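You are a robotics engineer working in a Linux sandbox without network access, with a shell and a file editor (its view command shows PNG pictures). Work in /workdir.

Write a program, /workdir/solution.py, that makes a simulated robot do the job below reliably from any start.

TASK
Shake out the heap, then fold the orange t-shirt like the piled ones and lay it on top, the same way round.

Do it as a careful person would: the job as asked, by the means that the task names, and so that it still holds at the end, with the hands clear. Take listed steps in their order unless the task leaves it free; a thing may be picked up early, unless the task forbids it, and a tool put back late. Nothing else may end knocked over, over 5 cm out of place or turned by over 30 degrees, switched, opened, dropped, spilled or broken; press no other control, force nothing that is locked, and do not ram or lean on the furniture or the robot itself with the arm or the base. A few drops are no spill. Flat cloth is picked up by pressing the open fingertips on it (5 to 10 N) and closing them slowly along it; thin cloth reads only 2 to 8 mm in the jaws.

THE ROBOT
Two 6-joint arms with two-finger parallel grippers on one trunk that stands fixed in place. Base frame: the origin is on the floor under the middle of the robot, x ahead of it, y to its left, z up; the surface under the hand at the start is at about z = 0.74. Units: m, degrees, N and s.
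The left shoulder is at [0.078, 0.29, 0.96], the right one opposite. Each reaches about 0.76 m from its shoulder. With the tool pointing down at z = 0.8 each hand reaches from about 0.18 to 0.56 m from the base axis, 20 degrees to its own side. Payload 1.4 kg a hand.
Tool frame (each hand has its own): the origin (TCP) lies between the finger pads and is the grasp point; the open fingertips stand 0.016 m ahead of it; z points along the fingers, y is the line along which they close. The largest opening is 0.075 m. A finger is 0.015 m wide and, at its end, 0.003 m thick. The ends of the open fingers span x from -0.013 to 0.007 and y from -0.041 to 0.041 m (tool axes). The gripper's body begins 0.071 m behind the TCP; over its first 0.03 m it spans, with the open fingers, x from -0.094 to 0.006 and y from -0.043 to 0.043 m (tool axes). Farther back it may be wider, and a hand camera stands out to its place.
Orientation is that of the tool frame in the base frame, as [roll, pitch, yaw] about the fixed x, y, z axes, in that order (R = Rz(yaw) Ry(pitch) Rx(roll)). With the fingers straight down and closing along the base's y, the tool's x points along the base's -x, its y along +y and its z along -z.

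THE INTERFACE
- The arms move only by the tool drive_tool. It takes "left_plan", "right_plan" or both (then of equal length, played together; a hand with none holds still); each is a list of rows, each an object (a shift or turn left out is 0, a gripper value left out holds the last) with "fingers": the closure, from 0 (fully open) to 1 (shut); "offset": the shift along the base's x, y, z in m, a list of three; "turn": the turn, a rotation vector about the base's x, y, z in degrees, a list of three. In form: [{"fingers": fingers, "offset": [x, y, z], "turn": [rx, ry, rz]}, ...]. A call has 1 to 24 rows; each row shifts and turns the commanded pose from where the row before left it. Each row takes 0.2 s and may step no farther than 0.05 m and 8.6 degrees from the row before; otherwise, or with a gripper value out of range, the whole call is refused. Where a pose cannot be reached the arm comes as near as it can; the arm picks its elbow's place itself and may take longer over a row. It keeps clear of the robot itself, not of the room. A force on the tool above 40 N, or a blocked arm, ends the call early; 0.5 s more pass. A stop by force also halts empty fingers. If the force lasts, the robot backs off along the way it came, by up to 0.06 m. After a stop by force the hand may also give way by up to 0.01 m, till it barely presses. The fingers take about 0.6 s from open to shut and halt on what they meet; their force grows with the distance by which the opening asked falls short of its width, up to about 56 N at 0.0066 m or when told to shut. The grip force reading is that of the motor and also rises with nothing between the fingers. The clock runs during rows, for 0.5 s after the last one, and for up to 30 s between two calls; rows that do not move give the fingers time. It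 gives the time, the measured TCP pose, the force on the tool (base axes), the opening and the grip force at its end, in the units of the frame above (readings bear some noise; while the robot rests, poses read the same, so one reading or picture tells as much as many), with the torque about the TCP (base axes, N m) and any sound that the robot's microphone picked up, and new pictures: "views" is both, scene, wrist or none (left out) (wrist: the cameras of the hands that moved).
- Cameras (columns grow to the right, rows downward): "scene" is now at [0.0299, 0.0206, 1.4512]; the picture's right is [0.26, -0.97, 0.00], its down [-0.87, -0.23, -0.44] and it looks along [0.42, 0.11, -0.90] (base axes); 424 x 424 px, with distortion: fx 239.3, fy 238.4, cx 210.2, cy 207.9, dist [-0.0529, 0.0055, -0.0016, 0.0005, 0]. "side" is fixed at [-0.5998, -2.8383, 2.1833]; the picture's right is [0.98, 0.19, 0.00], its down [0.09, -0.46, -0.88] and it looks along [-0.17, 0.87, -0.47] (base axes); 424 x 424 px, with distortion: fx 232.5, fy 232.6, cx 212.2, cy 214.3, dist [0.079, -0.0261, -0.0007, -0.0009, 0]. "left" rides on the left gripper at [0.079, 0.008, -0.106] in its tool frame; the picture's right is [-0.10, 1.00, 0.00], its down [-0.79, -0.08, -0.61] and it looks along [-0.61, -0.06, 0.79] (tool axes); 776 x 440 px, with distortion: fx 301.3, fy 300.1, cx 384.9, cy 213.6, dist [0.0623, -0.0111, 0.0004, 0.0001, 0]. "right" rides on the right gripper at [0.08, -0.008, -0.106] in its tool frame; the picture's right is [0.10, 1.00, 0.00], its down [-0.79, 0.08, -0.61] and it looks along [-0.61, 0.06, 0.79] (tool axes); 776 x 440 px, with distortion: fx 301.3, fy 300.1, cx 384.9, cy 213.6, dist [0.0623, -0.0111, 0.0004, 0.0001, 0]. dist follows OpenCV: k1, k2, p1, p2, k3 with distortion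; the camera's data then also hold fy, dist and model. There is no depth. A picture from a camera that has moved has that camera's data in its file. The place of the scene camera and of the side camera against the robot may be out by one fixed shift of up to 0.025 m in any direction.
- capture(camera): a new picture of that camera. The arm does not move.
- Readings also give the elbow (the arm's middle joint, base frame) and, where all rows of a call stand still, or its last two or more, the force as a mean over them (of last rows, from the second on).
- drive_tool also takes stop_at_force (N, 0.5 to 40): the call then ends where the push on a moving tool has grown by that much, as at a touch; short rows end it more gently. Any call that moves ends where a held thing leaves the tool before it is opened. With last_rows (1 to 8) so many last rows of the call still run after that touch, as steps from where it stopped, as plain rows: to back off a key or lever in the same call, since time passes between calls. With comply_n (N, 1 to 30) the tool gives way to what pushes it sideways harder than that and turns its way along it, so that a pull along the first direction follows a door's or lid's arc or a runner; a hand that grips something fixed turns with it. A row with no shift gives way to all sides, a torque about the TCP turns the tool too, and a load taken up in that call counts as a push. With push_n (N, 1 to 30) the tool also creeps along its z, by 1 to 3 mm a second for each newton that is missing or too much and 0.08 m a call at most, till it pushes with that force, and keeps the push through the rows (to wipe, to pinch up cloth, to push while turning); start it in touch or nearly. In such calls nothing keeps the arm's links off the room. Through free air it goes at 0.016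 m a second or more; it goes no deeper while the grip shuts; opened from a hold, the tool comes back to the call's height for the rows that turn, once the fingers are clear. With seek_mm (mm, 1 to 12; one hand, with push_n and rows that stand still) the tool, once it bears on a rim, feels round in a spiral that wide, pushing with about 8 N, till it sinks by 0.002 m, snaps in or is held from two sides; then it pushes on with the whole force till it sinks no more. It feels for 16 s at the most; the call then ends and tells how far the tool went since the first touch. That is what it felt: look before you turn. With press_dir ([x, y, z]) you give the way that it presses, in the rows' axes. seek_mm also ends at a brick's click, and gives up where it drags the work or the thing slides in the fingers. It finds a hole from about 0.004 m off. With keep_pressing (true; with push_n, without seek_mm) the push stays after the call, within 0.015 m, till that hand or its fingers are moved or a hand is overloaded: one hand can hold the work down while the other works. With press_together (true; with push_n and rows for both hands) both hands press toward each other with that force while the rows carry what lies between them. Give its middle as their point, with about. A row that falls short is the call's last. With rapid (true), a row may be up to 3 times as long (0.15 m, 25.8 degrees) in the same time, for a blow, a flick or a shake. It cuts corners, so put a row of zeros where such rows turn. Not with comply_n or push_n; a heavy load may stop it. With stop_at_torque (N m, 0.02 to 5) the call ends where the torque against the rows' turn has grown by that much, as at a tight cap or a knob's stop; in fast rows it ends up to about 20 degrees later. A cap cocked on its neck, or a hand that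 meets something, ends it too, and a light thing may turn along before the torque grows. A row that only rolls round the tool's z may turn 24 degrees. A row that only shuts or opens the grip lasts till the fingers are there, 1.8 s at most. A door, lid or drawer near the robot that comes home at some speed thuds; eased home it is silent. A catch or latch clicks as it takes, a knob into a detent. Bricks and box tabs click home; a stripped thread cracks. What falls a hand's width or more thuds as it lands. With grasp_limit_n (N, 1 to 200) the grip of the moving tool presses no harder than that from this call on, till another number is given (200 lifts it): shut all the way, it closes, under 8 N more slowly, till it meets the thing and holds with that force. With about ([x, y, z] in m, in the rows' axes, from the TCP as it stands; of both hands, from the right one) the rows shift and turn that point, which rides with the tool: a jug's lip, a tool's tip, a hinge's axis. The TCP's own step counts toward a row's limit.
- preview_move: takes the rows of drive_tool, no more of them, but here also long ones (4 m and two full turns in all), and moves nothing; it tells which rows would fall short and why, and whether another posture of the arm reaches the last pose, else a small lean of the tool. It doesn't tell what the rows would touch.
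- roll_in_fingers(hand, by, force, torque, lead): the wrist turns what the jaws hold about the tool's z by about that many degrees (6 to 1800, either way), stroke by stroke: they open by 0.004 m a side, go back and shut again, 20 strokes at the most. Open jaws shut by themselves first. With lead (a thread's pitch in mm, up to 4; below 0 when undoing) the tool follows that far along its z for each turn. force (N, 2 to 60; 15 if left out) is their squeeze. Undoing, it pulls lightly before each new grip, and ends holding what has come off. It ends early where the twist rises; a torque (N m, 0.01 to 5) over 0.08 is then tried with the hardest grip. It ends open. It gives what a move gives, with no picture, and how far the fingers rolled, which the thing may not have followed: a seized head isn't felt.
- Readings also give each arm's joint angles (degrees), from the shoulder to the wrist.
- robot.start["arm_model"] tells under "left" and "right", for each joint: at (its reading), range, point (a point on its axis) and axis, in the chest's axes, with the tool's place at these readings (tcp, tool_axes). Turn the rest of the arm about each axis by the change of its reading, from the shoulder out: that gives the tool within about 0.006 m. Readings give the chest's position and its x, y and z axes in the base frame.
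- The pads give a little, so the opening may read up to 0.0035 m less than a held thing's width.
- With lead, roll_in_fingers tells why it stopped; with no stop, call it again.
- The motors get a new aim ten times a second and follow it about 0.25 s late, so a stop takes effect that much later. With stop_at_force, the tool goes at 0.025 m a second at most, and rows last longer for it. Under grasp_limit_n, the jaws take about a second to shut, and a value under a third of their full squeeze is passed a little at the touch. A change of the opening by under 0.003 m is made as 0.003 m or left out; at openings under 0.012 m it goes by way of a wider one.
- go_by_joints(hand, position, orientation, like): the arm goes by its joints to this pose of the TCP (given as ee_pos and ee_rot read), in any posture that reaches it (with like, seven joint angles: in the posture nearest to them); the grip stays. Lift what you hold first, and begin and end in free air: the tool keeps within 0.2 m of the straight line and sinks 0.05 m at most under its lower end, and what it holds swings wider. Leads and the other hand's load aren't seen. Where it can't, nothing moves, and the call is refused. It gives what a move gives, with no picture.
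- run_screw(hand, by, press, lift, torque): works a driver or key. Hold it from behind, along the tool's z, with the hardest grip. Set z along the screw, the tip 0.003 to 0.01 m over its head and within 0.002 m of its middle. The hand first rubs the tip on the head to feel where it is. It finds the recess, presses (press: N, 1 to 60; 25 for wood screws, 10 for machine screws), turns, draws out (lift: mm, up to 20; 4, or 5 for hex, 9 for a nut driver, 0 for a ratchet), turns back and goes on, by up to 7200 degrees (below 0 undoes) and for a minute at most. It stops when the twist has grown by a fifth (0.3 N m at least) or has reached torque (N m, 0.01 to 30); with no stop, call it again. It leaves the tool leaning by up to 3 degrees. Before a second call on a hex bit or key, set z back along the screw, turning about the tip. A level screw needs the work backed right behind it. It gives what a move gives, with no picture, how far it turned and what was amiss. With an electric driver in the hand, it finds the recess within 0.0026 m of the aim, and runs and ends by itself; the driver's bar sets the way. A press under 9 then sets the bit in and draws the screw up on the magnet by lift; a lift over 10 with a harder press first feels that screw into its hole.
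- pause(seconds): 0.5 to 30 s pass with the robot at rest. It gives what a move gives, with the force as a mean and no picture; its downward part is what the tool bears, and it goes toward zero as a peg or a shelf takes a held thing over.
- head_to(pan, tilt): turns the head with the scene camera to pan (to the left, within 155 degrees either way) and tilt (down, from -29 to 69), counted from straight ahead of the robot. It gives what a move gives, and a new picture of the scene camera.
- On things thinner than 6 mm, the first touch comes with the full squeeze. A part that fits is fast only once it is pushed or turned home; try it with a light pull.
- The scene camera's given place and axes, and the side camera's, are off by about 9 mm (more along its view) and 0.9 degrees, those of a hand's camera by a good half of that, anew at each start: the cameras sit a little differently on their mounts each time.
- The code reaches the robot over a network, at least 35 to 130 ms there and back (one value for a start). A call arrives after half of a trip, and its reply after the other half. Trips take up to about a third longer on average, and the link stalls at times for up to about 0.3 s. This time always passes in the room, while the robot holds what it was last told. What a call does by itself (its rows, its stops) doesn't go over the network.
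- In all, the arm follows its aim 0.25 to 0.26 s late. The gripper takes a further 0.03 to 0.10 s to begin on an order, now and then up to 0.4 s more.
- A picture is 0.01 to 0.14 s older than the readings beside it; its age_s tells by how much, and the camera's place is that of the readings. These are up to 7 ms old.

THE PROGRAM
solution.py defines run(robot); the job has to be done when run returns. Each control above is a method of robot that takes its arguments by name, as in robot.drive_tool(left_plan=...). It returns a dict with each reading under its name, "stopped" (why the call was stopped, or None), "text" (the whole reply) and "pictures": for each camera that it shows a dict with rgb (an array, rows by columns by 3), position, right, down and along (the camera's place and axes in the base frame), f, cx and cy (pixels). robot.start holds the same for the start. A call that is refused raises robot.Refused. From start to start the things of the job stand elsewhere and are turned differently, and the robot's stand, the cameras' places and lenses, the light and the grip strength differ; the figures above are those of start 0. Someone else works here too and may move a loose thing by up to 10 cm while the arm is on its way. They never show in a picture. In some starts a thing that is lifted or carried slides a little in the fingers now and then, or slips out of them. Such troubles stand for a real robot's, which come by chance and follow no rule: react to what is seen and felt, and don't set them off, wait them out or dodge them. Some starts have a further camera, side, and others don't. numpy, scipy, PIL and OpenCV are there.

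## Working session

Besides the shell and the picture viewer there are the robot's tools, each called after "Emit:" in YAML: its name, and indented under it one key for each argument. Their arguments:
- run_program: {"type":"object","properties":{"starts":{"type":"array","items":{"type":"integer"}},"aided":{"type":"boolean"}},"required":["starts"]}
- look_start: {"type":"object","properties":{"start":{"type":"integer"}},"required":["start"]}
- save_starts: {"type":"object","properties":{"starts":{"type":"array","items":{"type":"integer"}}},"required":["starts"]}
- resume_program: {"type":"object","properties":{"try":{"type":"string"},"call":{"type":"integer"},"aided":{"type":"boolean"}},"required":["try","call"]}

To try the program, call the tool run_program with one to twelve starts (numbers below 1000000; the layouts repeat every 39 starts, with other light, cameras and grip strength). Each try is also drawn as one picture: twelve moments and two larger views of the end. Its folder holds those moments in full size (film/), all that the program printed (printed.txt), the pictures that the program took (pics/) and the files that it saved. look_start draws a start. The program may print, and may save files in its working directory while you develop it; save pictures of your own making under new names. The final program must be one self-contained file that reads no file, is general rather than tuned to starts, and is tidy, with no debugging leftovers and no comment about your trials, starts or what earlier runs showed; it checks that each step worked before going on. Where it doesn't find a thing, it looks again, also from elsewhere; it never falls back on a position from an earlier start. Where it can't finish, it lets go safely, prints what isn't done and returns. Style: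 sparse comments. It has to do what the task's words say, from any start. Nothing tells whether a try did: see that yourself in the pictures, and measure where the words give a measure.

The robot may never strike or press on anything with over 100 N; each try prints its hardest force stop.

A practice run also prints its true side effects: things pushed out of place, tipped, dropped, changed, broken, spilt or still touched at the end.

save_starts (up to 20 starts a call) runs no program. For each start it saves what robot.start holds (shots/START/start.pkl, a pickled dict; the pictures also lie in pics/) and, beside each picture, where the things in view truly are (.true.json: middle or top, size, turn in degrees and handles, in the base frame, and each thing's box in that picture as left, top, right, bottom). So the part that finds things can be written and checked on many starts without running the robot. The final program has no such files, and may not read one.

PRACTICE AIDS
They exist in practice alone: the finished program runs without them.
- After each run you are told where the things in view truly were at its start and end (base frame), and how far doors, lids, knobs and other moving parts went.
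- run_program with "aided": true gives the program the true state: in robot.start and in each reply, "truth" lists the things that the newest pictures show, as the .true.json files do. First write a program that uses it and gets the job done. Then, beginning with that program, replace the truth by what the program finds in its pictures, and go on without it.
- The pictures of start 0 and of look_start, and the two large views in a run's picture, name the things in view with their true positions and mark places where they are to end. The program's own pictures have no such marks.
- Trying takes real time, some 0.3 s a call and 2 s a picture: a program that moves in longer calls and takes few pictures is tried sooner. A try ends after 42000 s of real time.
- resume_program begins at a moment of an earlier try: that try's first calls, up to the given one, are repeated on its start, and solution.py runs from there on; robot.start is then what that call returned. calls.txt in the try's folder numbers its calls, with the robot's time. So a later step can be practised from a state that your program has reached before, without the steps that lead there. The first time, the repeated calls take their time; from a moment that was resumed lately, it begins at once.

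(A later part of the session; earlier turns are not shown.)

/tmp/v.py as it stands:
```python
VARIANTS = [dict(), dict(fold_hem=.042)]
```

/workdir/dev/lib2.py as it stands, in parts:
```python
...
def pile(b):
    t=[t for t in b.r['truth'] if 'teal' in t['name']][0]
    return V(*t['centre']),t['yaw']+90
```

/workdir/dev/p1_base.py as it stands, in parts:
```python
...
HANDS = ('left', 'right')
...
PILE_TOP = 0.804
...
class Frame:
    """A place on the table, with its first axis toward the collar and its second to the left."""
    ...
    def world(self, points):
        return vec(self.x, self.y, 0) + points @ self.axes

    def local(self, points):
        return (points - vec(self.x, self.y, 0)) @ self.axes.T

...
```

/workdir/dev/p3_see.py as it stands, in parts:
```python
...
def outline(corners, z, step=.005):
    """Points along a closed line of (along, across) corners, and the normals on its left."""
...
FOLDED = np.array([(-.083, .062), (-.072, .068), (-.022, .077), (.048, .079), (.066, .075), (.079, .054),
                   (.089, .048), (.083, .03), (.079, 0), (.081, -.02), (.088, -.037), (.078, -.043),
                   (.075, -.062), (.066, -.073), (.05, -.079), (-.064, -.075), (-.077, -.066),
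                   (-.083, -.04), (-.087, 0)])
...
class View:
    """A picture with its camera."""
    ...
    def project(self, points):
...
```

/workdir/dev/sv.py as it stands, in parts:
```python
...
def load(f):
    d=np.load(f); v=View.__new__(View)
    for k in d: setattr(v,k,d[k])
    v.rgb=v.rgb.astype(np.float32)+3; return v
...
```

```bash
cd /workdir; sed -n 1,260p dev/p4_job.py
```

```text
# ---------------------------------------------------------------- the job

GAZES = ((-8, 62), (-22, 58), (8, 58))
TRAY_HALF_WIDTH = .115
CREASE_AT_SHOULDER, CREASE_AT_HEM = .08, .053
PINCH_OPENING, HEM_OPENING, FOLD_OPENING = .04, .05, .056
INSET = .01
LEFT_REACH = .78
STAR_ON_PILE = -.015
PATS = ((-.025, 0), (-.048, .018), (-.048, -.018))
MOST_STEPS = 20


def crease_of(back, side):
    """The line along which a side is folded, from the shoulder toward the hem."""
    slant = np.degrees((CREASE_AT_HEM - CREASE_AT_SHOULDER) / .28)
    return back.moved(-.08, side * CREASE_AT_SHOULDER, side * slant)


def pair(frame, z, half, pitch, attitude):
    """Both hands across the frame, half to each side and pitched together; attitude(side) is a hand's own."""
    both = turn([0, 0, frame.angle]) @ turn([0, -pitch, 0])
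    return {hand: (frame(0, SIDE[hand] * half, z), both @ attitude(SIDE[hand])) for hand in HANDS}


def by_corners(frame, height, half, pitch, spread, tilt=10):
    """Hands at two corners of an edge; spread turns their jaws from inward (0) to outward (1)."""
    return pair(frame, FLOOR + height, half, pitch,
                lambda side: turn([-side * tilt, 0, 0]) @ facing(90 + side * (50 * spread - 25)))


def flanking(frame, z, half, pitch=0, tilt=60, roll=0):
    """Hands tilted in from the two sides, one finger over the other; roll turns an end over toward the robot."""
    return pair(frame, z, half, pitch, lambda side: facing(0, 0, -side * tilt) @ turn([0, 0, side * roll]))


def astride(frame, z, half, pitch):
    """Hands side by side that close along the first axis."""
    return pair(frame, z, half, pitch, lambda side: turn([-side * 32, 0, 0]) @ facing(-90))


def arch(start, end, height):
    """Poses on an arch from one to the other."""
    return [{hand: (tip + (end[hand][0] - tip) * (1 - np.cos(np.pi * share)) / 2
                    + UP * height * np.sin(np.pi * share),
                    turn(turn_between(attitude, end[hand][1]) * share) @ attitude)
             for hand, (tip, attitude) in start.items()} for share in np.linspace(0, 1, 7)[1:]]


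def reaching(hand, tip, heading):
    """The attitude nearest to that heading in which the hand gets to a place on the table."""
    way = (tip - BASES[hand])[:2]
    far = np.linalg.norm(way)
    return facing(np.interp(far, (.55, .7), (heading, np.degrees(np.arctan2(way[1], way[0])))),
                  np.interp(far, (.4, .55, .7), (5, 20, 48)))


def within_reach(frame, half):
    """The frame, drawn toward the left shoulder until the left hand gets to its place in it."""
    way = (frame(0, half) - BASES['left'])[:2]
    return Frame(*frame(0, 0)[:2] - way * max(1 - LEFT_REACH / np.linalg.norm(way), 0), frame.angle)


class Job:
    def __init__(self, robot):
        self.robot, self.arms = robot, Arms(robot)
        self.gaze, self.camera_shift, self.camera_turn = None, np.zeros(3), np.eye(3)
        self.scene = self.shirt = self.pile = self.cameras = None
        self.state, self.angle, self.misses, self.bias = HEAP, 0, 0, dict.fromkeys(HANDS, np.zeros(3))

    # -- looking

    def view(self, reading):
        view = View(reading['pictures']['scene'])
        view.position, view.axes = view.position + self.camera_shift, view.axes @ self.camera_turn
        return view

    def bare_view(self):
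        """The head's latest view, without the arms."""
        view = self.view(self.arms.reading)
        for hand in HANDS:
            view.hide(Posture(hand, *self.arms.pose(hand)).balls)
        return view

    def see(self, scene):
        """Finds the shirt and the pile, and returns whether both show."""
        self.scene, self.shirt, pile = scene, Shirt(scene), find_pile(scene)
        if self.state >= PACKET and scene.cover(ORANGE, PILE_TOP + .016)[drawn(FOLDED, self.pile)].mean() > 0:
            self.state = PILED
            return True
        if pile is None or self.shirt.area < .01:
            return False
        self.pile = self.arms.pile = pile
        state = self.shirt.state(self.angle)
        # What looks more folded than one step can have made it is a heap.
        self.state = state if state <= max(self.state, FACE_UP) + 1 else HEAP
        return True

    def look(self):
        self.arms.park()
        for gaze in GAZES:
            reading = (self.robot.capture(camera='scene') if gaze == self.gaze
                       else self.robot.head_to(pan=gaze[0], tilt=gaze[1]))
            self.gaze = gaze
            if self.see(self.view(reading)):
                return
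        raise Failed('the shirt and the pile are not both in sight')

    def calibrate(self):
        """Sets the head's camera right by what the hands' cameras see from close by."""
        arms, scene, shirt = self.arms, self.scene, self.shirt.spread()
        left = ((shirt(-.02, 0, .79), facing(shirt.angle, -10)) if shirt
                else (GRID[self.shirt.mask].mean(0) + UP * .84, facing(0, -10)))
        arms.travel(arms.arrange({'left': left, 'right': (self.pile(0, 0, .83), facing(self.pile.angle, -10))}),
                    rest=1, views='wrist')
        self.cameras = {hand: HandCamera(*arms.sight(hand)) for hand in HANDS}
        views = [(self.cameras[hand].view(*arms.sight(hand)), arms.pose(hand)[0], vec(.004, .004, .004, 3, 3, 3))
                 for hand in HANDS]
        shift = offset_between(scene.cover(ORANGE, TABLE + .005), views[0][0].cover(ORANGE, TABLE + .005))
        rough = scene.moved(np.r_[shift, 0, 0, 0], scene.position)
        self.see(rough)
        things = [(ORANGE, FLAT_EDGES, self.shirt.spread()), (TEAL, PILE_EDGES, self.pile)]
        cameras, _ = adjust([(rough, rough.position, vec(.02, .02, .02, .7, .7, .7))] + views,
                            [thing for thing in things if thing[2]], (.025, .02, .012, .008, .006))
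        self.camera_shift = cameras[0].position - scene.position
        self.camera_turn = scene.axes.T @ cameras[0].axes
        arms.go(arms.arrange(shifted(arms.aim, UP * .07)))

    def standing(self, hand):
        """The true pose of the pressing fingertips, going by the cloth's edges in the hand's picture."""
        picture, tip, attitude, opening = self.arms.sight(hand)
        view = self.cameras[hand].view(picture, tip, attitude, opening)
        true, agreement = self.shirt.align(view, jaws({hand: (tip, attitude)}, -opening)[hand][0])
        rotation = true.axes @ view.axes.T
        seen = true.position + rotation @ (tip - view.position)
        sure = agreement >= .8 and np.linalg.norm(seen - tip) <= .032
        if self.state == PACKET:
            ray = (tip - view.position) / np.linalg.norm(tip - view.position)
            if ray[2] > -.6:  # a grazing view of a thick edge tells no distance
                level = ray * (1, 1, 0) / np.linalg.norm(ray[:2])
                seen -= level * (level @ (seen - tip))
            sure &= np.linalg.norm((seen - tip)[:2]) < .015
        return (seen, rotation @ attitude) if sure else (vec(*(tip - self.bias[hand])[:2], seen[2]), attitude)

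    def overhang(self, back, side, goal):
        """How far the crease lies outside its place, at the hem (left hand) and at the shoulder (right hand)."""
        view = self.bare_view()
        crease, excess = crease_of(self.shirt.follow(view, back, side, goal), side), {}
        for hand, stretch in (('left', (.19, .27)), ('right', (-.02, .04))):
            points = np.array([crease(along, 0, TABLE + .012) for along in np.linspace(*stretch, 15)])
            found, offsets = view.ends(ORANGE, points, points * 0 + side * crease.axes[1], .04)
            excess[hand] = np.median(offsets[found]) if found.sum() > 3 else 0.
        return excess

    def landing(self):
        """How far ahead the shirt lies on the pile and its collar to the left, unless an arm hides it."""
        star = find_star(self.view(self.arms.reading), self.pile)
        return (0., 0.) if star is None else (star[0] - STAR_ON_PILE, collar_offset(self.bare_view(), self.pile))

    def tray_rim(self):
        """How far to the left the pile's tray goes where the shirt is folded."""
        return max(self.pile(x - self.pile.x, TRAY_HALF_WIDTH)[1] for x in (.36, .46))

    def berth(self):
        """Where the star of the open shirt can lie clear of the tray."""
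        y = max(self.tray_rim() + .235, .095)
        return Frame(np.interp(y, (.1, .15), (.4, .418)), y, 5)

    # -- handling

    def aims(self, wish):
        return self.arms.arrange(shifted(wish, self.bias))

    def carry(self, *wishes, **options):
        self.arms.carry(*map(self.aims, wishes), **options)

    def swing(self, *wishes, **options):
        """Carries with as little turning of the wrists as the wishes allow."""
        self.arms.carry(*self.arms.chain(*(shifted(wish, self.bias) for wish in wishes)), **options)

    def set_down(self, poses, opening, force, dips=None):
        """Presses the open fingertips on the table at these places, and returns the poses that it took.

        The jaws are brought to these slopes (degrees along the tool's y) if any are given.
        """
        arms, places = self.arms, {hand: tip for hand, (tip, _) in poses.items()}
        clear = UP * (.025 + 1.5 * self.shirt.rise)
        arms.travel(arms.arrange(shifted(parted(poses, .025), UP * .11)))
        ways, self.bias = [shifted(poses, clear + UP * .005)], dict.fromkeys(HANDS, np.zeros(3))
        for tries in range(3):
            arms.go(*ways, openings=[opening])
            arms.press(poses, force, views='wrist' if tries else 'both')
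            if not tries and self.shirt.changed(self.bare_view()) > .06:
                raise Missed('the shirt does not lie where it was seen')
            better, right = {}, True
            for hand, pose in poses.items():
                aim, attitude = sunk(hand, pose, arms.pose(hand)[0][2] - .001)
                tip, true = self.standing(hand)
                self.bias[hand] = arms.pose(hand)[0] - tip
                miss = (places[hand] - tip)[:2]
                slope = np.cross(UP, true[:, 1]) * (np.degrees(true[2, 1]) - dips[hand] if dips else 0)
                right &= np.linalg.norm(miss) < .005 and np.linalg.norm(slope) < 2
                better[hand] = aim + vec(*miss, 0), turn(slope) @ attitude
            if right or tries == 2:
                return poses
            poses, ways = better, [shifted(arms.aim, clear), shifted(better, clear - UP * .007)]

    def take(self, wish):
        """Pinches up the shirt at its edge with both hands, the outer fingers lower, and returns their poses."""
        poses = self.arms.arrange(wish, shifted(wish, UP * .04), level=True)
        middle, dip = GRID[self.shirt.mask].mean(0), 1.5 + self.misses
        dips = {hand: dip * np.sign((middle - tip)[:2] @ attitude[:2, 1]) for hand, (tip, attitude) in poses.items()}
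        self.set_down({hand: (tip, attitude @ turn([dips[hand] * attitude[2, 2], 0, 0]))
                       for hand, (tip, attitude) in poses.items()}, PINCH_OPENING, 6 + self.misses, dips)
        self.arms.pinch(PINCH_OPENING)
        if not all(self.arms.holding(.0009)):
            raise Missed('the fingers got no hold of the shirt')
        return poses

    def straddle(self, wish, opening, *others, level=False):
        """Sets the lower fingertips of tilted jaws on the table at the wished places; the others are reached too."""
        fitted = self.arms.arrange(jaws(wish, opening), jaws(shifted(wish, UP * .04), opening), *others, level=level)
        poses = jaws({hand: (wish[hand][0], fitted[hand][1]) for hand in HANDS}, opening)
        return self.arms.grounded(self.set_down(poses, opening, 3), opening)

    def slide(self, starts, ends):
        """Presses the fingertips on the cloth at the starts, and slides it to the ends."""
        arms = self.arms
        first, last = (arms.arrange({hand: (tip + UP * .003, reaching(hand, tip, 0)) for hand, tip in tips.items()})
                       for tips in (starts, ends))
        arms.travel(arms.arrange(shifted(first, UP * .1)))
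        arms.go(shifted(first, UP * .03), openings=[.015])
        arms.press(first, 3)
        arms.go({hand: pressing(hand, vec(*tip[:2], arms.pose(hand)[0][2]), attitude, 3)
                 for hand, (tip, attitude) in last.items()}, speed=.025, stop_at_force=25)
        arms.go(*(shifted({hand: arms.pose(hand) for hand in HANDS}, UP * rise) for rise in (.015, .1)), speed=.1)

    def put_down(self):
        """Lowers whatever the hands still hold on to the free table, and lets go."""
        arms = self.arms
        arms.ease()
        if any(arms.holding()):
            middle = np.mean([tip for tip, _ in arms.aim.values()], 0)
            stops = [vec(*middle[:2], min(FLOOR + .05, middle[2]))]
            if middle[2] > .95 or middle[1] < self.tray_rim() + .08:
                berth, high = self.berth(), max(middle[2], 1.05)
                stops = [vec(*middle[:2], high), berth(-.07, 0, high), berth(.14, 0, FLOOR + .05)]
            arms.go(*arms.chain(*(shifted(arms.aim, stop - middle) for stop in stops)), speed=.1)
        arms.let_go()

    # -- the steps

    def shake_out(self):
        """Lifts the shirt by its hem corners, or a heap by two corners of its outline, and shakes it out."""
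        self.draw_out()
        shirt = self.shirt.spread()
        if shirt:
            grip, half = shirt.moved(HEM + .009), HALF_WIDTH - .011
```

```bash
cd /workdir; sed -n 260,500p dev/p4_job.py; cat dev/v.py; cat dev/dbg.py; cat dev/bk.sh dev/mk.sh
```

```text
            grip, half = shirt.moved(HEM + .009), HALF_WIDTH - .011
            held, lifted = self.take(by_corners(grip, 0, half, 0, 0, 0)), grip.moved(.1)
        else:
            grip, half = self.shirt.corners((50, 50, 130, 90)[self.misses])
            tips = {hand: grip(0, side * half, FLOOR) for hand, side in SIDE.items()}
            held, lifted = self.take({h: (tip, reaching(h, tip, 0)) for h, tip in tips.items()}), self.berth()
        half += .006
        self.shake_and_lay(half, shifted(held, UP * .05 + grip.axes[0] * .01),
                           by_corners(grip.toward(lifted, .6), .15, half, 10, .3),
                           by_corners(lifted, .26, half, 30, .6))

    def draw_out(self):
        """Draws the shirt away from the trunk if the hands have no room at its near edge."""
        shirt, middle = self.shirt.spread(), GRID[self.shirt.mask].mean(0)
        if shirt and min(shirt(HEM, across)[0] for across in (-.125, .125)) < (.25 if self.misses else .27):
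            start, half = shirt.moved(.06), .1
            goal = Frame(.51, (shirt.y + self.berth().y) / 2, shirt.angle / 3).moved(.06)
        elif not shirt and middle[0] < .32:
            (start, half), goal = self.shirt.corners(50), self.berth().moved(.1)
        else:
            return
        self.slide(*({hand: frame(0, SIDE[hand] * half, FLOOR) for hand in HANDS} for frame in (start, goal)))
        self.look()

    def shake_and_lay(self, half, *lift):
        """Lifts the held shirt, shakes it and lays it face down, the collar toward the robot."""
        arms, place, length = self.arms, self.berth().moved(-COLLAR), COLLAR - HEM - .009

        def holding(along, height, pitch=45, spread=.8):
            return by_corners(place.moved(along), height, half, pitch, spread)

        self.carry(*lift, holding(.08, length + .05), speed=.2)
        high = self.aims(holding(.08, length + .08))
        low = shifted(high, -UP * .045)
        arms.play([high, low] * 3 + [low] * 2, rapid=True)
        self.carry(holding(-.03, length + .025), speed=.12)
        self.carry(*(holding(along, height, pitch, 1) for along, height, pitch in (
            (-.02, length - .015, 45), (.05, length - .08, 35), (length - .16, .15, 15), (length - .07, .07, 5),
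            (length - .01, .014, 5))), speed=.15)
        arms.play([arms.aim] * 2, openings=[.03])
        combed = shifted(arms.aim, {hand: vec(.035, SIDE[hand] * .035, 0) @ place.axes for hand in HANDS})
        arms.go(*(arms.arrange(shifted(parted(combed, out), UP * up)) for out, up in ((0, 0), (.01, .03), (.02, .1))),
                speed=.1)

    def smooth(self):
        """Strokes both sleeves outward, and so draws the shirt to where both hands can fold it."""
        back = self.shirt.face_down()
        goal = Frame(min(back.x, .42), back.y, back.angle)
        self.slide({hand: back(*self.shirt.cuff(back, side) + (.003, -side * .022), FLOOR)
                    for hand, side in SIDE.items()},
                   {hand: goal(-.045, side * .205, FLOOR) for hand, side in SIDE.items()})

    def fold_right(self):
        back, rim = self.shirt.face_down(), self.tray_rim()
        self.fold_side(back, -1, max(back.y - max(rim + .15, np.clip(rim + .19, .055, .07)), 0))

    def fold_left(self):
        back = self.shirt.half_folded(self.angle)
        self.fold_side(back, 1, max(self.tray_rim() + .165 - back(-.08, 0)[1], 0))

    def fold_side(self, back, side, shift):
        """Draws the shirt outward by shift at a hem corner and a sleeve, and lays that side over the back."""
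        hem = self.shirt.reach(back, side * .11, 1) - .02
        widest = .2 if side < 0 else np.clip(.26 - back(-.06, 0)[1], .15, .2)
        spots = {'left': vec(hem, self.shirt.edge(back, hem, side) - side * INSET),
                 'right': self.shirt.shoulder(back, side, widest, INSET)}
        headings = {'left': back.angle, 'right': back.angle + (55 if side > 0 else -45)}
        held = self.take({hand: (back(*spot, FLOOR), reaching(hand, back(*spot), headings[hand]))
                          for hand, spot in spots.items()})
        goal = back.moved(0, side * shift)
        crease = crease_of(goal, side)
        places = {hand: crease.local(goal(*spot))[:2] * vec(1, side) for hand, spot in spots.items()}
        lengths = {hand: radius - (.047 if side > 0 and hand == 'right' else .035)
                   for hand, (_, radius) in places.items()}
        laid = {'left': turn(crease.axes[0] * side * 45) @ held['left'][1],
                'right': turn(-goal.axes[1] * 20) @ facing(goal.angle - side * 55)}
        sleeve_lift = (np.interp(goal(*spots['right'])[1] - self.tray_rim(), (-.04, -.01), (.06, 0))
                       + (.04 if side * shift > .01 else 0))

        def holding(out, up, share):
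            poses = {}
            for hand, (along, radius) in places.items():
                radius = np.interp(out, (-1, 1), (lengths[hand], radius))
                height = .02 + max(up * radius, sleeve_lift if hand == 'right' and out >= 0 else 0)
                poses[hand] = (crease(along, side * out * radius, FLOOR + height),
                               turn(turn_between(held[hand][1], laid[hand]) * share) @ held[hand][1])
            return poses

        self.carry(shifted(held, UP * .012), holding(1, 0, 0), holding(.6, .35, .15), holding(0, .65, .55),
                   holding(-.5, .4, .9), holding(-1, 0, 1), speed=.1, views='scene')
        for _ in range(3):
            excess = self.overhang(back, side, goal)
            if max(excess.values()) < .004:
                break
            for hand in HANDS:
                lengths[hand] = min(lengths[hand] + np.clip(1.8 * excess[hand], -.008, .04), .135)
            self.carry(holding(-1, 0, 1), speed=.05, views='scene')
        self.arms.let_go()
        self.angle = goal.angle

    def fold_hem(self):
        """Clasps the hem from both sides and carries it over on to the shoulders."""
        arms, (strip, length, _) = self.arms, self.shirt.box(self.angle)
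        along = min(self.shirt.reach(strip, across, 1) for across in (-.04, .04)) - .018
        right, left = (self.shirt.edge(strip, along - .005, side) for side in (-1, 1))
        grip, half = strip.moved(along, (left + right) / 2), (left - right) / 2 + .012
        wish = flanking(grip, FLOOR, half)
        start = self.straddle(wish, HEM_OPENING, jaws(shifted(parted(wish, .025 - half), UP * .005), .02))
        under = arms.wedge(parted(start, .04 - half), HEM_OPENING)
        arms.gather(under, parted(under, -.02), HEM_OPENING)
        if not all(arms.holding(.0012)):
            raise Missed('the fingers got no hold of the hem')
        start = self.aims(flanking(grip, FLOOR + .02, .018))
        over, laid = (self.aims(flanking(strip.moved(.046 - length), FLOOR + height, half, 15, 50, 112))
                      for height, half in ((.065, .018), (.04, .043)))
        arms.carry(start, *map(arms.arrange, arch(start, over, .068)), speed=.12)
        arms.carry(laid, speed=.04)
        arms.unclasp(-strip.axes[0] * .035 + UP * .004)
        self.angle = strip.angle

    def stack(self):
        """Lifts the folded shirt by its fold and lays it on the pile."""
        packet, length, _ = self.shirt.box(self.angle)
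        right, left = (self.shirt.edge(packet, length - .03, side) for side in (-1, 1))
        grip, half = packet.moved(0, (left + right) / 2), max((left - right) / 2 - .027, .045)
        right, left = (self.shirt.reach(grip, side * half, 1) for side in (-1, 1))
        grip = grip.moved((left + right) / 2, 0, np.degrees((right - left) / 2 / half)).moved(.01)
        start = self.straddle(astride(grip, FLOOR, half, -15 - 4 * self.misses), FOLD_OPENING, level=True)
        self.arms.gather(start, shifted(start, -grip.axes[0] * .037), FOLD_OPENING)
        if not all(self.arms.holding(.0052 - .001 * self.misses)):
            raise Missed('the fingers got no hold of the fold')
        half, high = half + .004, PILE_TOP + 2 * length + .005
        self.swing(*(astride(grip.moved(along), z, half, pitch) for along, z, pitch in (
            (-.045, FLOOR + .025, -10), (-.06, FLOOR + .08, -10), (-.105, FLOOR + .15, 0), (-.105, high, 10))),
            speed=.12, views='scene')
        pile = find_pile(self.view(self.arms.reading))
        if pile and np.linalg.norm(self.pile.local(pile(0, 0))) > .008:
            self.pile = self.arms.pile = pile
        self.drape(grip.moved(-.105), half, length, high)

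    def drape(self, start, half, length, high):
        """Sets the hanging collar down on the pile and draws the fold back, so that the front comes up."""
        over, end, skew = within_reach(self.pile.moved(.065), half), self.pile.moved(.036 - length), 0
        # Far out the left hand lies nearly level, and needs more room above the pile.
        low = PILE_TOP + np.interp(np.linalg.norm((end(0, half) - BASES['left'])[:2]), (.64, .72), (.028, .04))

        def holding(share, z):
            frame = over.toward(end, share)
            along_cloth = share * frame.axes[0] - (1 - share) * UP
            return shifted(astride(frame, z, half, 62 - 10 * share),
                           {hand: along_cloth * skew * SIDE[hand] for hand in HANDS})

        ways = [astride(start.toward(over, share), high, half, 10 + 52 * share) for share in (.25, .5, .75)]
        for tries_left in (2, 1, 0):
            down = [holding(0, high - .045), holding(.5, PILE_TOP + length - .006), holding(1, low)]
            self.swing(*ways, holding(0, high), speed=.13)
            self.swing(*down, speed=.08, views='both')
            ahead, aside = self.landing()
            farther = within_reach(over.moved(np.clip(-ahead, 0, .02)), half)
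            gain = over.local(farther(0, 0))[0]
            if gain < .013 and abs(aside) < .011 or not tries_left:
                break
            ways, over, end = down[1::-1], farther, end.moved(gain)
            skew = np.clip(skew + aside * half / .13, -.014, .014)
        if ahead > .004:
            end = end.moved(-min(ahead, .02))
            self.swing(holding(1, low), speed=.04)
        self.arms.play([shifted(self.arms.aim, UP * rise) for rise in (0, .005, .01)], openings=[.03])
        self.arms.let_go()

    def pat(self):
        """Pats the shirt on the pile smooth, toward its fold."""
        arms = self.arms
        wishes = [{'right': (self.pile(*spot, PILE_TOP + .007), facing(self.pile.angle, -10))} for spot in PATS]
        arms.travel(arms.arrange(shifted(wishes[0], UP * .11)))
        for wish in wishes:
            down = arms.arrange(wish, shifted(wish, UP * .06), level=True)
            arms.go(shifted(down, UP * .06), openings=[.056])
            arms.go(down, speed=.025, rest=1, stop_at_force=20)
            arms.go(shifted(down, UP * .06), speed=.08)
        arms.go(arms.arrange(shifted(wishes[-1], UP * .11)))

    # -- the whole

    def attempt(self, step):
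        """Takes the step, lets go safely if it fails, and looks at what has come of it."""
        try:
            step()
        except Missed:
            self.arms.ease()
            self.arms.let_go()
        except Failed:
            self.put_down()
        self.look()

    def following(self, step):
        """The step that the shirt needs next."""
        if self.state == FACE_DOWN:
            return self.fold_right if step in (self.smooth, self.fold_right) else self.smooth
        return {ONE_SIDE_IN: self.fold_left, STRIP: self.fold_hem, PACKET: self.stack}.get(self.state, self.shake_out)

    def flaws(self):
        """What is amiss with the shirt on the pile."""
        below, above = (self.scene.cover(ORANGE, PILE_TOP + height) > 0 for height in (.008, .022))
        cells = self.pile.local(GRID[island(below & above)])[:, :2]
        off = np.abs(np.percentile(cells, [.2, 99.8], axis=0) - (FOLDED.min(0), FOLDED.max(0))).max()
        return ([f"an edge of the shirt is {off * 100:.1f} cm off the pile's"] * int(off > .025)
                + ['its front does not show on top'] * (find_star(self.scene, self.pile) is None))

    def do(self):
        """Does the job and returns what is amiss."""
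        self.look()
        self.calibrate()
        self.look()
        step = self.shake_out
        for _ in range(MOST_STEPS):
            self.attempt(step)
            if self.state == PILED:
                self.attempt(self.pat)
                return self.flaws()
            last, step = step, self.following(step)
            self.misses = self.misses + 1 if step == last else 0
            if self.misses > 3:
                break
        raise Failed(f"the step '{step.__name__.replace('_', ' ')}' does not work")

    def give_up(self):
        for step in (self.put_down, self.arms.park):
            with suppress(Failed, self.robot.Refused):
                step()


def run(robot):
    job = Job(robot)
    try:
        flaws = job.do()
    except (Failed, robot.Refused) as error:
        job.give_up()
        flaws = [f'the shirt is not folded and on the pile ({error})']
    for flaw in flaws:
        print('Not done:', flaw)
FAULT = {59: ('shake_out', 2, 'left')}.get(START)
play0 = Arms.play; SEEN = []
def play(self, steps, openings=None, views=None, **options):
    names = [f.name for f in traceback.extract_stack()]
    if FAULT and FAULT[0] in names and 'carry' in names and len(steps) > 4:
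        SEEN.append(1)
        if len(SEEN) == FAULT[1]:
            n = len(steps) // 2; play0(self, steps[:n]); h = FAULT[2]; print('fault', FAULT)
            play0(self, [{h: self.aim[h]}] * 4, openings=[.04]); play0(self, [{h: self.aim[h]}] * 2, openings=[0])
            steps = steps[n:]
    return play0(self, steps, openings, views, **options)
Arms.play = play
if START == 60:
    fol0 = Job.following; DONE = []
    def following(self, step):
        if not DONE: DONE.append(1); self.state = HEAP; print('fault heap')
        return fol0(self, step)
    Job.following = following
land1 = Job.landing; NL = [0]
def landing(self):
    NL[0] += 1; r = self.arms.reading
    pickle.dump(dict(sights={h: self.arms.sight(h) for h in HANDS}, shifts={h: self.cameras[h].shift for h in HANDS}, pile=(self.pile.x, self.pile.y, self.pile.angle), truth=r.get('truth'), bias=self.bias), open('land%d.pkl' % NL[0], 'wb'))
    return land1(self)
Job.landing = landing


# ================================================================ development only
import os, time, traceback, pickle
START = int(os.getcwd().split('start')[-1].split('_')[0]) if 'start' in os.getcwd() else 0
LOG = open('log.txt', 'w')
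def log(*a): print(*a, file=LOG, flush=True)
def truth_frames(T):
    o = [t for t in T if 'orange' in t['name']]; p = [t for t in T if 'teal' in t['name']]
    return (o[0] if o else None), (Frame(*p[0]['centre'][:2], p[0]['yaw'] + 90) if p else None)
def fs(f): return 'None' if f is None else '(%.3f %.3f %.1f)' % (f.x, f.y, f.angle)
class Spy:
    def __init__(s, robot): s.robot = robot; s.start = robot.start; s.Refused = robot.Refused; s.t0 = time.time(); s.job = None; s.n = 0; s.T = robot.start.get('truth')
    def __getattr__(s, name):
        def call(**k):
            fr = [f.name for f in traceback.extract_stack()[:-1] if f.name not in ('<module>', 'run', 'run0', 'play', 'go', '<listcomp>', 'see', 'attempt', 'shake_and_lay')]
            fr = fr[fr.index('do') + 1:] if 'do' in fr else fr[-3:]
            tag = '>'.join(fr)
            if name == 'drive_tool' and 'views' not in k:
                for key, v in SPY_VIEWS.items():
                    if tag.startswith(key[0]) and key[1] in tag: k['views'] = v
            r = getattr(s.robot, name)(**k); s.n += 1
            line = '%03d %-28s t=%.0f/%.0f' % (s.n, tag, r.get('time', 0), time.time() - s.t0)
            if name == 'drive_tool':
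                for h in HANDS:
                    if h + '_plan' in k:
                        R = Rotation.from_euler('xyz', r[h + '_ee_rot'], degrees=True).as_matrix(); p = np.array(r[h + '_ee_pos']) + TIP * R[:, 2]
                        line += ' | %s %s e%s F%s g%.4f' % (h[0], p.round(3), ((p - s.job.arms.aim[h][0]) * 1e3).round().astype(int), np.round(r.get(h + '_mean force', r[h + '_force'])).astype(int), r[h + '_finger_gap'])
            log(line)
            if r.get('stopped') or 'short by' in r.get('text', ''):
                t = [l for l in r['text'].split('\n') if 'short by' in l or 'stopped in' in l]; log('   !!', t, [(r[h + '_ee_rot'], r[h + '_joint angles']) for h in HANDS]); print('!!', s.n, tag, str(t)[2:32])
            if r.get('truth') and r.get('pictures'):
                s.T = r['truth']; o, p = truth_frames(s.T)
                if o: log('      T', 'c',  o['centre'], 'top', o['top_z'], 'open', o['lies_open'], 'neck', o['neck'], 'own', o['own_corners'], 'pile', fs(p), 'corners', o['corners'])
            return r
        return call
SPY_VIEWS = {('stack', 'swing'): 'scene', ('fold_hem', 'carry'): 'scene'}
see0 = Job.see
def see(self, scene):
    ok = see0(self, scene); pickle.dump(scene, open('see%03d.pkl' % self.robot.n, 'wb'), protocol=4) if 0 else np.savez_compressed('see%03d.npz' % self.robot.n, rgb=(scene.rgb - 3).round().clip(0, 255).astype(np.uint8), position=scene.position, axes=scene.axes, focal=scene.focal, centre=scene.centre, lens=scene.lens); sh = self.shirt; sp = sh.spread(); hv = None
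    msg = 'see: pile %s state %d area %.4f' % (fs(self.pile), self.state, sh.area)
    if sp: msg += ' spread %s ov %.3f hem %s' % (fs(sp), overlap(sh.mask, drawn(SHIRT, sp)), [round(float(sh.reach(sp, a, -1)), 3) for a in (.1, 0, -.1)])
    if .01 < sh.area < .07 and self.state != PILED: bx = sh.box(8); msg += ' box %s %.3f x %.3f' % (fs(bx[0]), 2 * bx[1], 2 * bx[2])
    if hv: msg += ' halved %s fold %.3f slope %.2f hemtips %s' % (fs(hv[0]), hv[1], hv[2], [round(float(sh.reach(hv[0], a, 1)), 3) for a in (.125, -.125)])
    if self.robot.T:
        o, p = truth_frames(self.robot.T); f = sp or (hv and hv[0])
        if p and self.pile: msg += ' | pile err %s %.1f' % ((p.local(self.pile(0, 0))[:2] * 1e3).round(), self.pile.angle - p.angle)
        if o and f: msg += ' neck %s open %.2f top %.3f hem %s' % ((f.local(np.array(o['neck']))[:2] * 1e3).round(), o['lies_open'], o['top_z'], (f.local(np.array(o['own_corners'][:2]))[:, :2] * 1e3).round().tolist())
    log('   ', msg)
    return ok
Job.see = see
init0 = Job.__init__
def init(self, robot): init0(self, robot); robot.job = self
Job.__init__ = init
run0 = run
def closeup(spy):
    job = spy.job; p = job.pile
    if spy.T: p = truth_frames(spy.T)[1] or p
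    job.arms.travel(job.arms.arrange({'right': (p(-.03, 0, .92), facing(p.angle, -5))}), views='wrist', openings=[.075])
    job.arms.travel(job.arms.arrange({'right': (p(-.03, -.1, .89), facing(80, 20))}), views='wrist')
    job.arms.park(views='scene')
    pickle.dump((job.camera_shift, job.camera_turn), open('cam.pkl', 'wb'))
    o, p = truth_frames(spy.T or [])
    if o and p: print('END c', (p.local(np.array(o['centre']))[:2] * 1e3).round(), 'top', o['top_z'], 'neck', (p.local(np.array(o['neck']))[:2] * 1e3).round())
def run(robot):
    spy = Spy(robot)
    run0(spy)
    if spy.job.state == PILED: closeup(spy)
stand0 = Job.standing
def standing(self, hand):
    t0 = time.process_time(); out = stand0(self, hand); tip, att = self.arms.pose(hand)
    log('       stand', hand, 'off', ((out[0] - tip) * 1e3).round(), 'rot(tool)', (att.T @ turn_between(att, out[1])).round(1), 'slope %.1f' % np.degrees(out[1][2, 1]), 'agree %.2f' % AG[0], 'at', out[0][:2].round(3), 'cpu %.1f' % (time.process_time() - t0))
    return out
Job.standing = standing
align0 = Shirt.align
NA = [0]; AG = [0]
def align(self, view, tip):
    out = align0(self, view, tip); im = np.ascontiguousarray(np.nan_to_num(view.rgb, nan=60).clip(0, 255).astype(np.uint8)[:, :, ::-1])
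    for x, y in out[0].project(self.rim()[0]).clip(-9, 999): cv2.circle(im, (int(x), int(y)), 1, (255, 0, 0), -1)
    AG[0] = out[1]; NA[0] += 1; cv2.imwrite('al%02d.jpg' % NA[0], im[:350]); return out
Shirt.align = align
down0 = Job.set_down
def set_down(self, wish, *a):
    log('       wish', {h: wish[h][0][:2].round(3).tolist() for h in wish}); return down0(self, wish, *a)
Job.set_down = set_down
cal0 = Job.calibrate
def calibrate(self):
    cal0(self); pickle.dump((self.camera_shift, self.camera_turn, {h: c.shift for h, c in self.cameras.items()}, self.gaze), open('state.pkl', 'wb'))
Job.calibrate = calibrate
def restore(self, run):
    self.camera_shift, self.camera_turn, shifts, self.gaze = pickle.load(open('/workdir/runs/%s_start%d/state.pkl' % (run, START), 'rb'))
    self.cameras = {h: HandCamera.__new__(HandCamera) for h in HANDS}
    for h in HANDS: self.cameras[h].shift = shifts[h]
over0 = Job.overhang
def overhang(self, back, side, goal):
    e = over0(self, back, side, goal); v = self.bare_view(); f = self.shirt.follow(v, back, side, goal)
    log('       overhang', side, {h: round(float(x) * 1e3, 1) for h, x in e.items()}, 'body', (goal.local(f(0, 0))[:2] * 1e3).round(), round(f.angle - goal.angle, 1))
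    A, B = np.meshgrid(np.arange(.27, -.19, -.002), np.arange(.24, -.24, -.002), indexing='ij')
    im = np.ascontiguousarray(np.nan_to_num(v.sample(f.world(np.dstack([A, B, A * 0 + .75])))).clip(0, 255).astype(np.uint8)[:, :, ::-1])
    for y in (0, -.08, .08): cv2.line(im, (int((.24 - y) / .002), 0), (int((.24 - y) / .002), 230), (255, 255, 0), 1)
    cv2.imwrite('ov%03d.jpg' % self.robot.n, im); return e
Job.overhang = overhang
land0 = Job.landing
def landing(self):
    f = land0(self); log('       landing', (np.array(f) * 1e3).round()); return f
Job.landing = landing
def minit(self, *a): Exception.__init__(self, *a); log('   ' + type(self).__name__.upper(), *a); print(type(self).__name__, *a)
Failed.__init__ = minit
ch0 = Shirt.changed
def changed(self, view):
    c = ch0(self, view); log('       changed %.3f' % c); return c
Shirt.changed = changed
#!/bin/bash
cd /workdir/dev; cp p2_arm.py p2_$1.py; cp p3_see.py p3_$1.py; cp p4_job.py p4_$1.py; ./mk.sh dev/v.py
#!/bin/bash
cd /workdir; cat dev/p1_base.py dev/p2_arm.py dev/p3_see.py dev/p4_job.py > solution.py
[ "$1" = final ] || cat dev/dbg.py $@ >> solution.py
python3 -m py_compile solution.py && wc -l solution.py
```

```bash
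cd /workdir; ls runs/058_start52; ls runs/058_start*/land*.pkl; cat dev/le2.py; cat dev/en.py; grep -h "landing" runs/058_start*/log.txt | head -40
```

```text
al01.jpg
al02.jpg
al03.jpg
al04.jpg
al05.jpg
al06.jpg
al07.jpg
al08.jpg
al09.jpg
al10.jpg
al11.jpg
al12.jpg
al13.jpg
al14.jpg
al15.jpg
al16.jpg
al17.jpg
al18.jpg
al19.jpg
al20.jpg
calls.txt
cam.pkl
film
film.png
land1.pkl
log.txt
ov044.jpg
ov053.jpg
pics
printed.txt
see002.npz
see003.npz
see006.npz
see014.npz
see028.npz
see035.npz
see048.npz
see057.npz
see072.npz
see087.npz
see100.npz
solution.py
state.pkl
runs/058_start42/land1.pkl
runs/058_start42/land2.pkl
runs/058_start45/land1.pkl
runs/058_start45/land2.pkl
runs/058_start49/land1.pkl
runs/058_start49/land2.pkl
runs/058_start52/land1.pkl
runs/058_start56/land1.pkl
runs/058_start60/land1.pkl
runs/058_start62/land1.pkl
runs/058_start63/land1.pkl
runs/058_start64/land1.pkl
runs/058_start69/land1.pkl
runs/058_start70/land1.pkl
runs/058_start70/land2.pkl
# le2.py dirs : raw scene picture at the first drape end, pile outline drawn
import sys,glob,re,pickle,os,json
sys.path.insert(0,'/workdir/dev'); from sv import *
import vis
ims=[]
for d in sys.argv[1:]:
    if not os.path.exists(d+'/cam.pkl'): continue
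    fs=sorted(glob.glob(d+'/pics/*_scene.png')); i=-6 if '057' in d else -3
    sh,tw=pickle.load(open(d+'/cam.pkl','rb')); v=View(vis.load(fs[i])); v.position=v.position+sh; v.axes=v.axes@tw
    fr=Frame(*map(float,re.findall(r'see: pile \(([^)]*)\)',open(d+'/log.txt').read())[-1].split()))
    s=.4/250; im=rect(v,fr,.815,(-.2,.2),(-.2,.2),s)[:250,:250].copy()
    cv2.rectangle(im,(int((.2-.0815)/s),int((.2-.089)/s)),(int((.2+.0815)/s),int((.2+.089)/s)),(0,255,255),1)
    cv2.putText(im,d.split('start')[-1],(2,12),0,.45,(255,255,0),1); ims.append(im)
sheet(ims,5)
# en.py dirs : packet on the table, end from above, end close-up (two runs a row)
import sys,subprocess,cv2,numpy as np
src=open('/workdir/dev/ga.py').read().replace("np.hstack(ims+[im,cu])","np.hstack([ims[3],im,cu])").replace("cv2.imwrite('/workdir/m.png',np.vstack(rows)[:,:,::-1])","sheet(rows,2)")
exec(src)
       landing [-13.  14.]
       landing [1. 2.]
       landing [-11.  31.]
       landing [3. 5.]
       landing [-13.  28.]
       landing [0. 0.]
       landing [0. 0.]
       landing [0. 0.]
       landing [4. 7.]
       landing [0. 0.]
       landing [0. 0.]
       landing [0. 0.]
       landing [0. 0.]
       landing [-7. 15.]
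       landing [-2.  5.]
```

```bash
cd /workdir; cat > dev/lw.py <<'E'
import sys, pickle, glob
sys.path.insert(0,'/workdir/dev')
src=''.join(open('/workdir/dev/'+f).read() for f in ('p1_base.py','p2_arm.py','p3_see.py','p4_job.py'))
exec(src)
rows=[]
for f in sys.argv[1:]:
    d=pickle.load(open(f,'rb')); pile=Frame(*d['pile']); ims=[]
    for h in HANDS:
        pic,tip,att,op=d['sights'][h]
        v=View(pic); v.position=v.position+att@d['shifts'][h]
        im=np.ascontiguousarray(pic['rgb'][:,:,::-1])
        for z,c in ((PILE_TOP-.01,(255,0,0)),):
            pts=pile.world(outline(FOLDED,z)[0])
            for x,y in v.project(pts).clip(-9,2000): cv2.circle(im,(int(x),int(y)),1,c,-1)
        cv2.putText(im,f.split('/')[-2]+' '+h+' %s'%(pile.local(v.position)*1e3).round(),(5,20),0,.6,(255,255,255),2)
        ims.append(im)
    rows.append(np.hstack(ims))
cv2.imwrite('/workdir/m.png',np.vstack(rows))
E
python3 dev/lw.py runs/058_start{52,56,62}/land1.pkl
```

```text
(no output)
```

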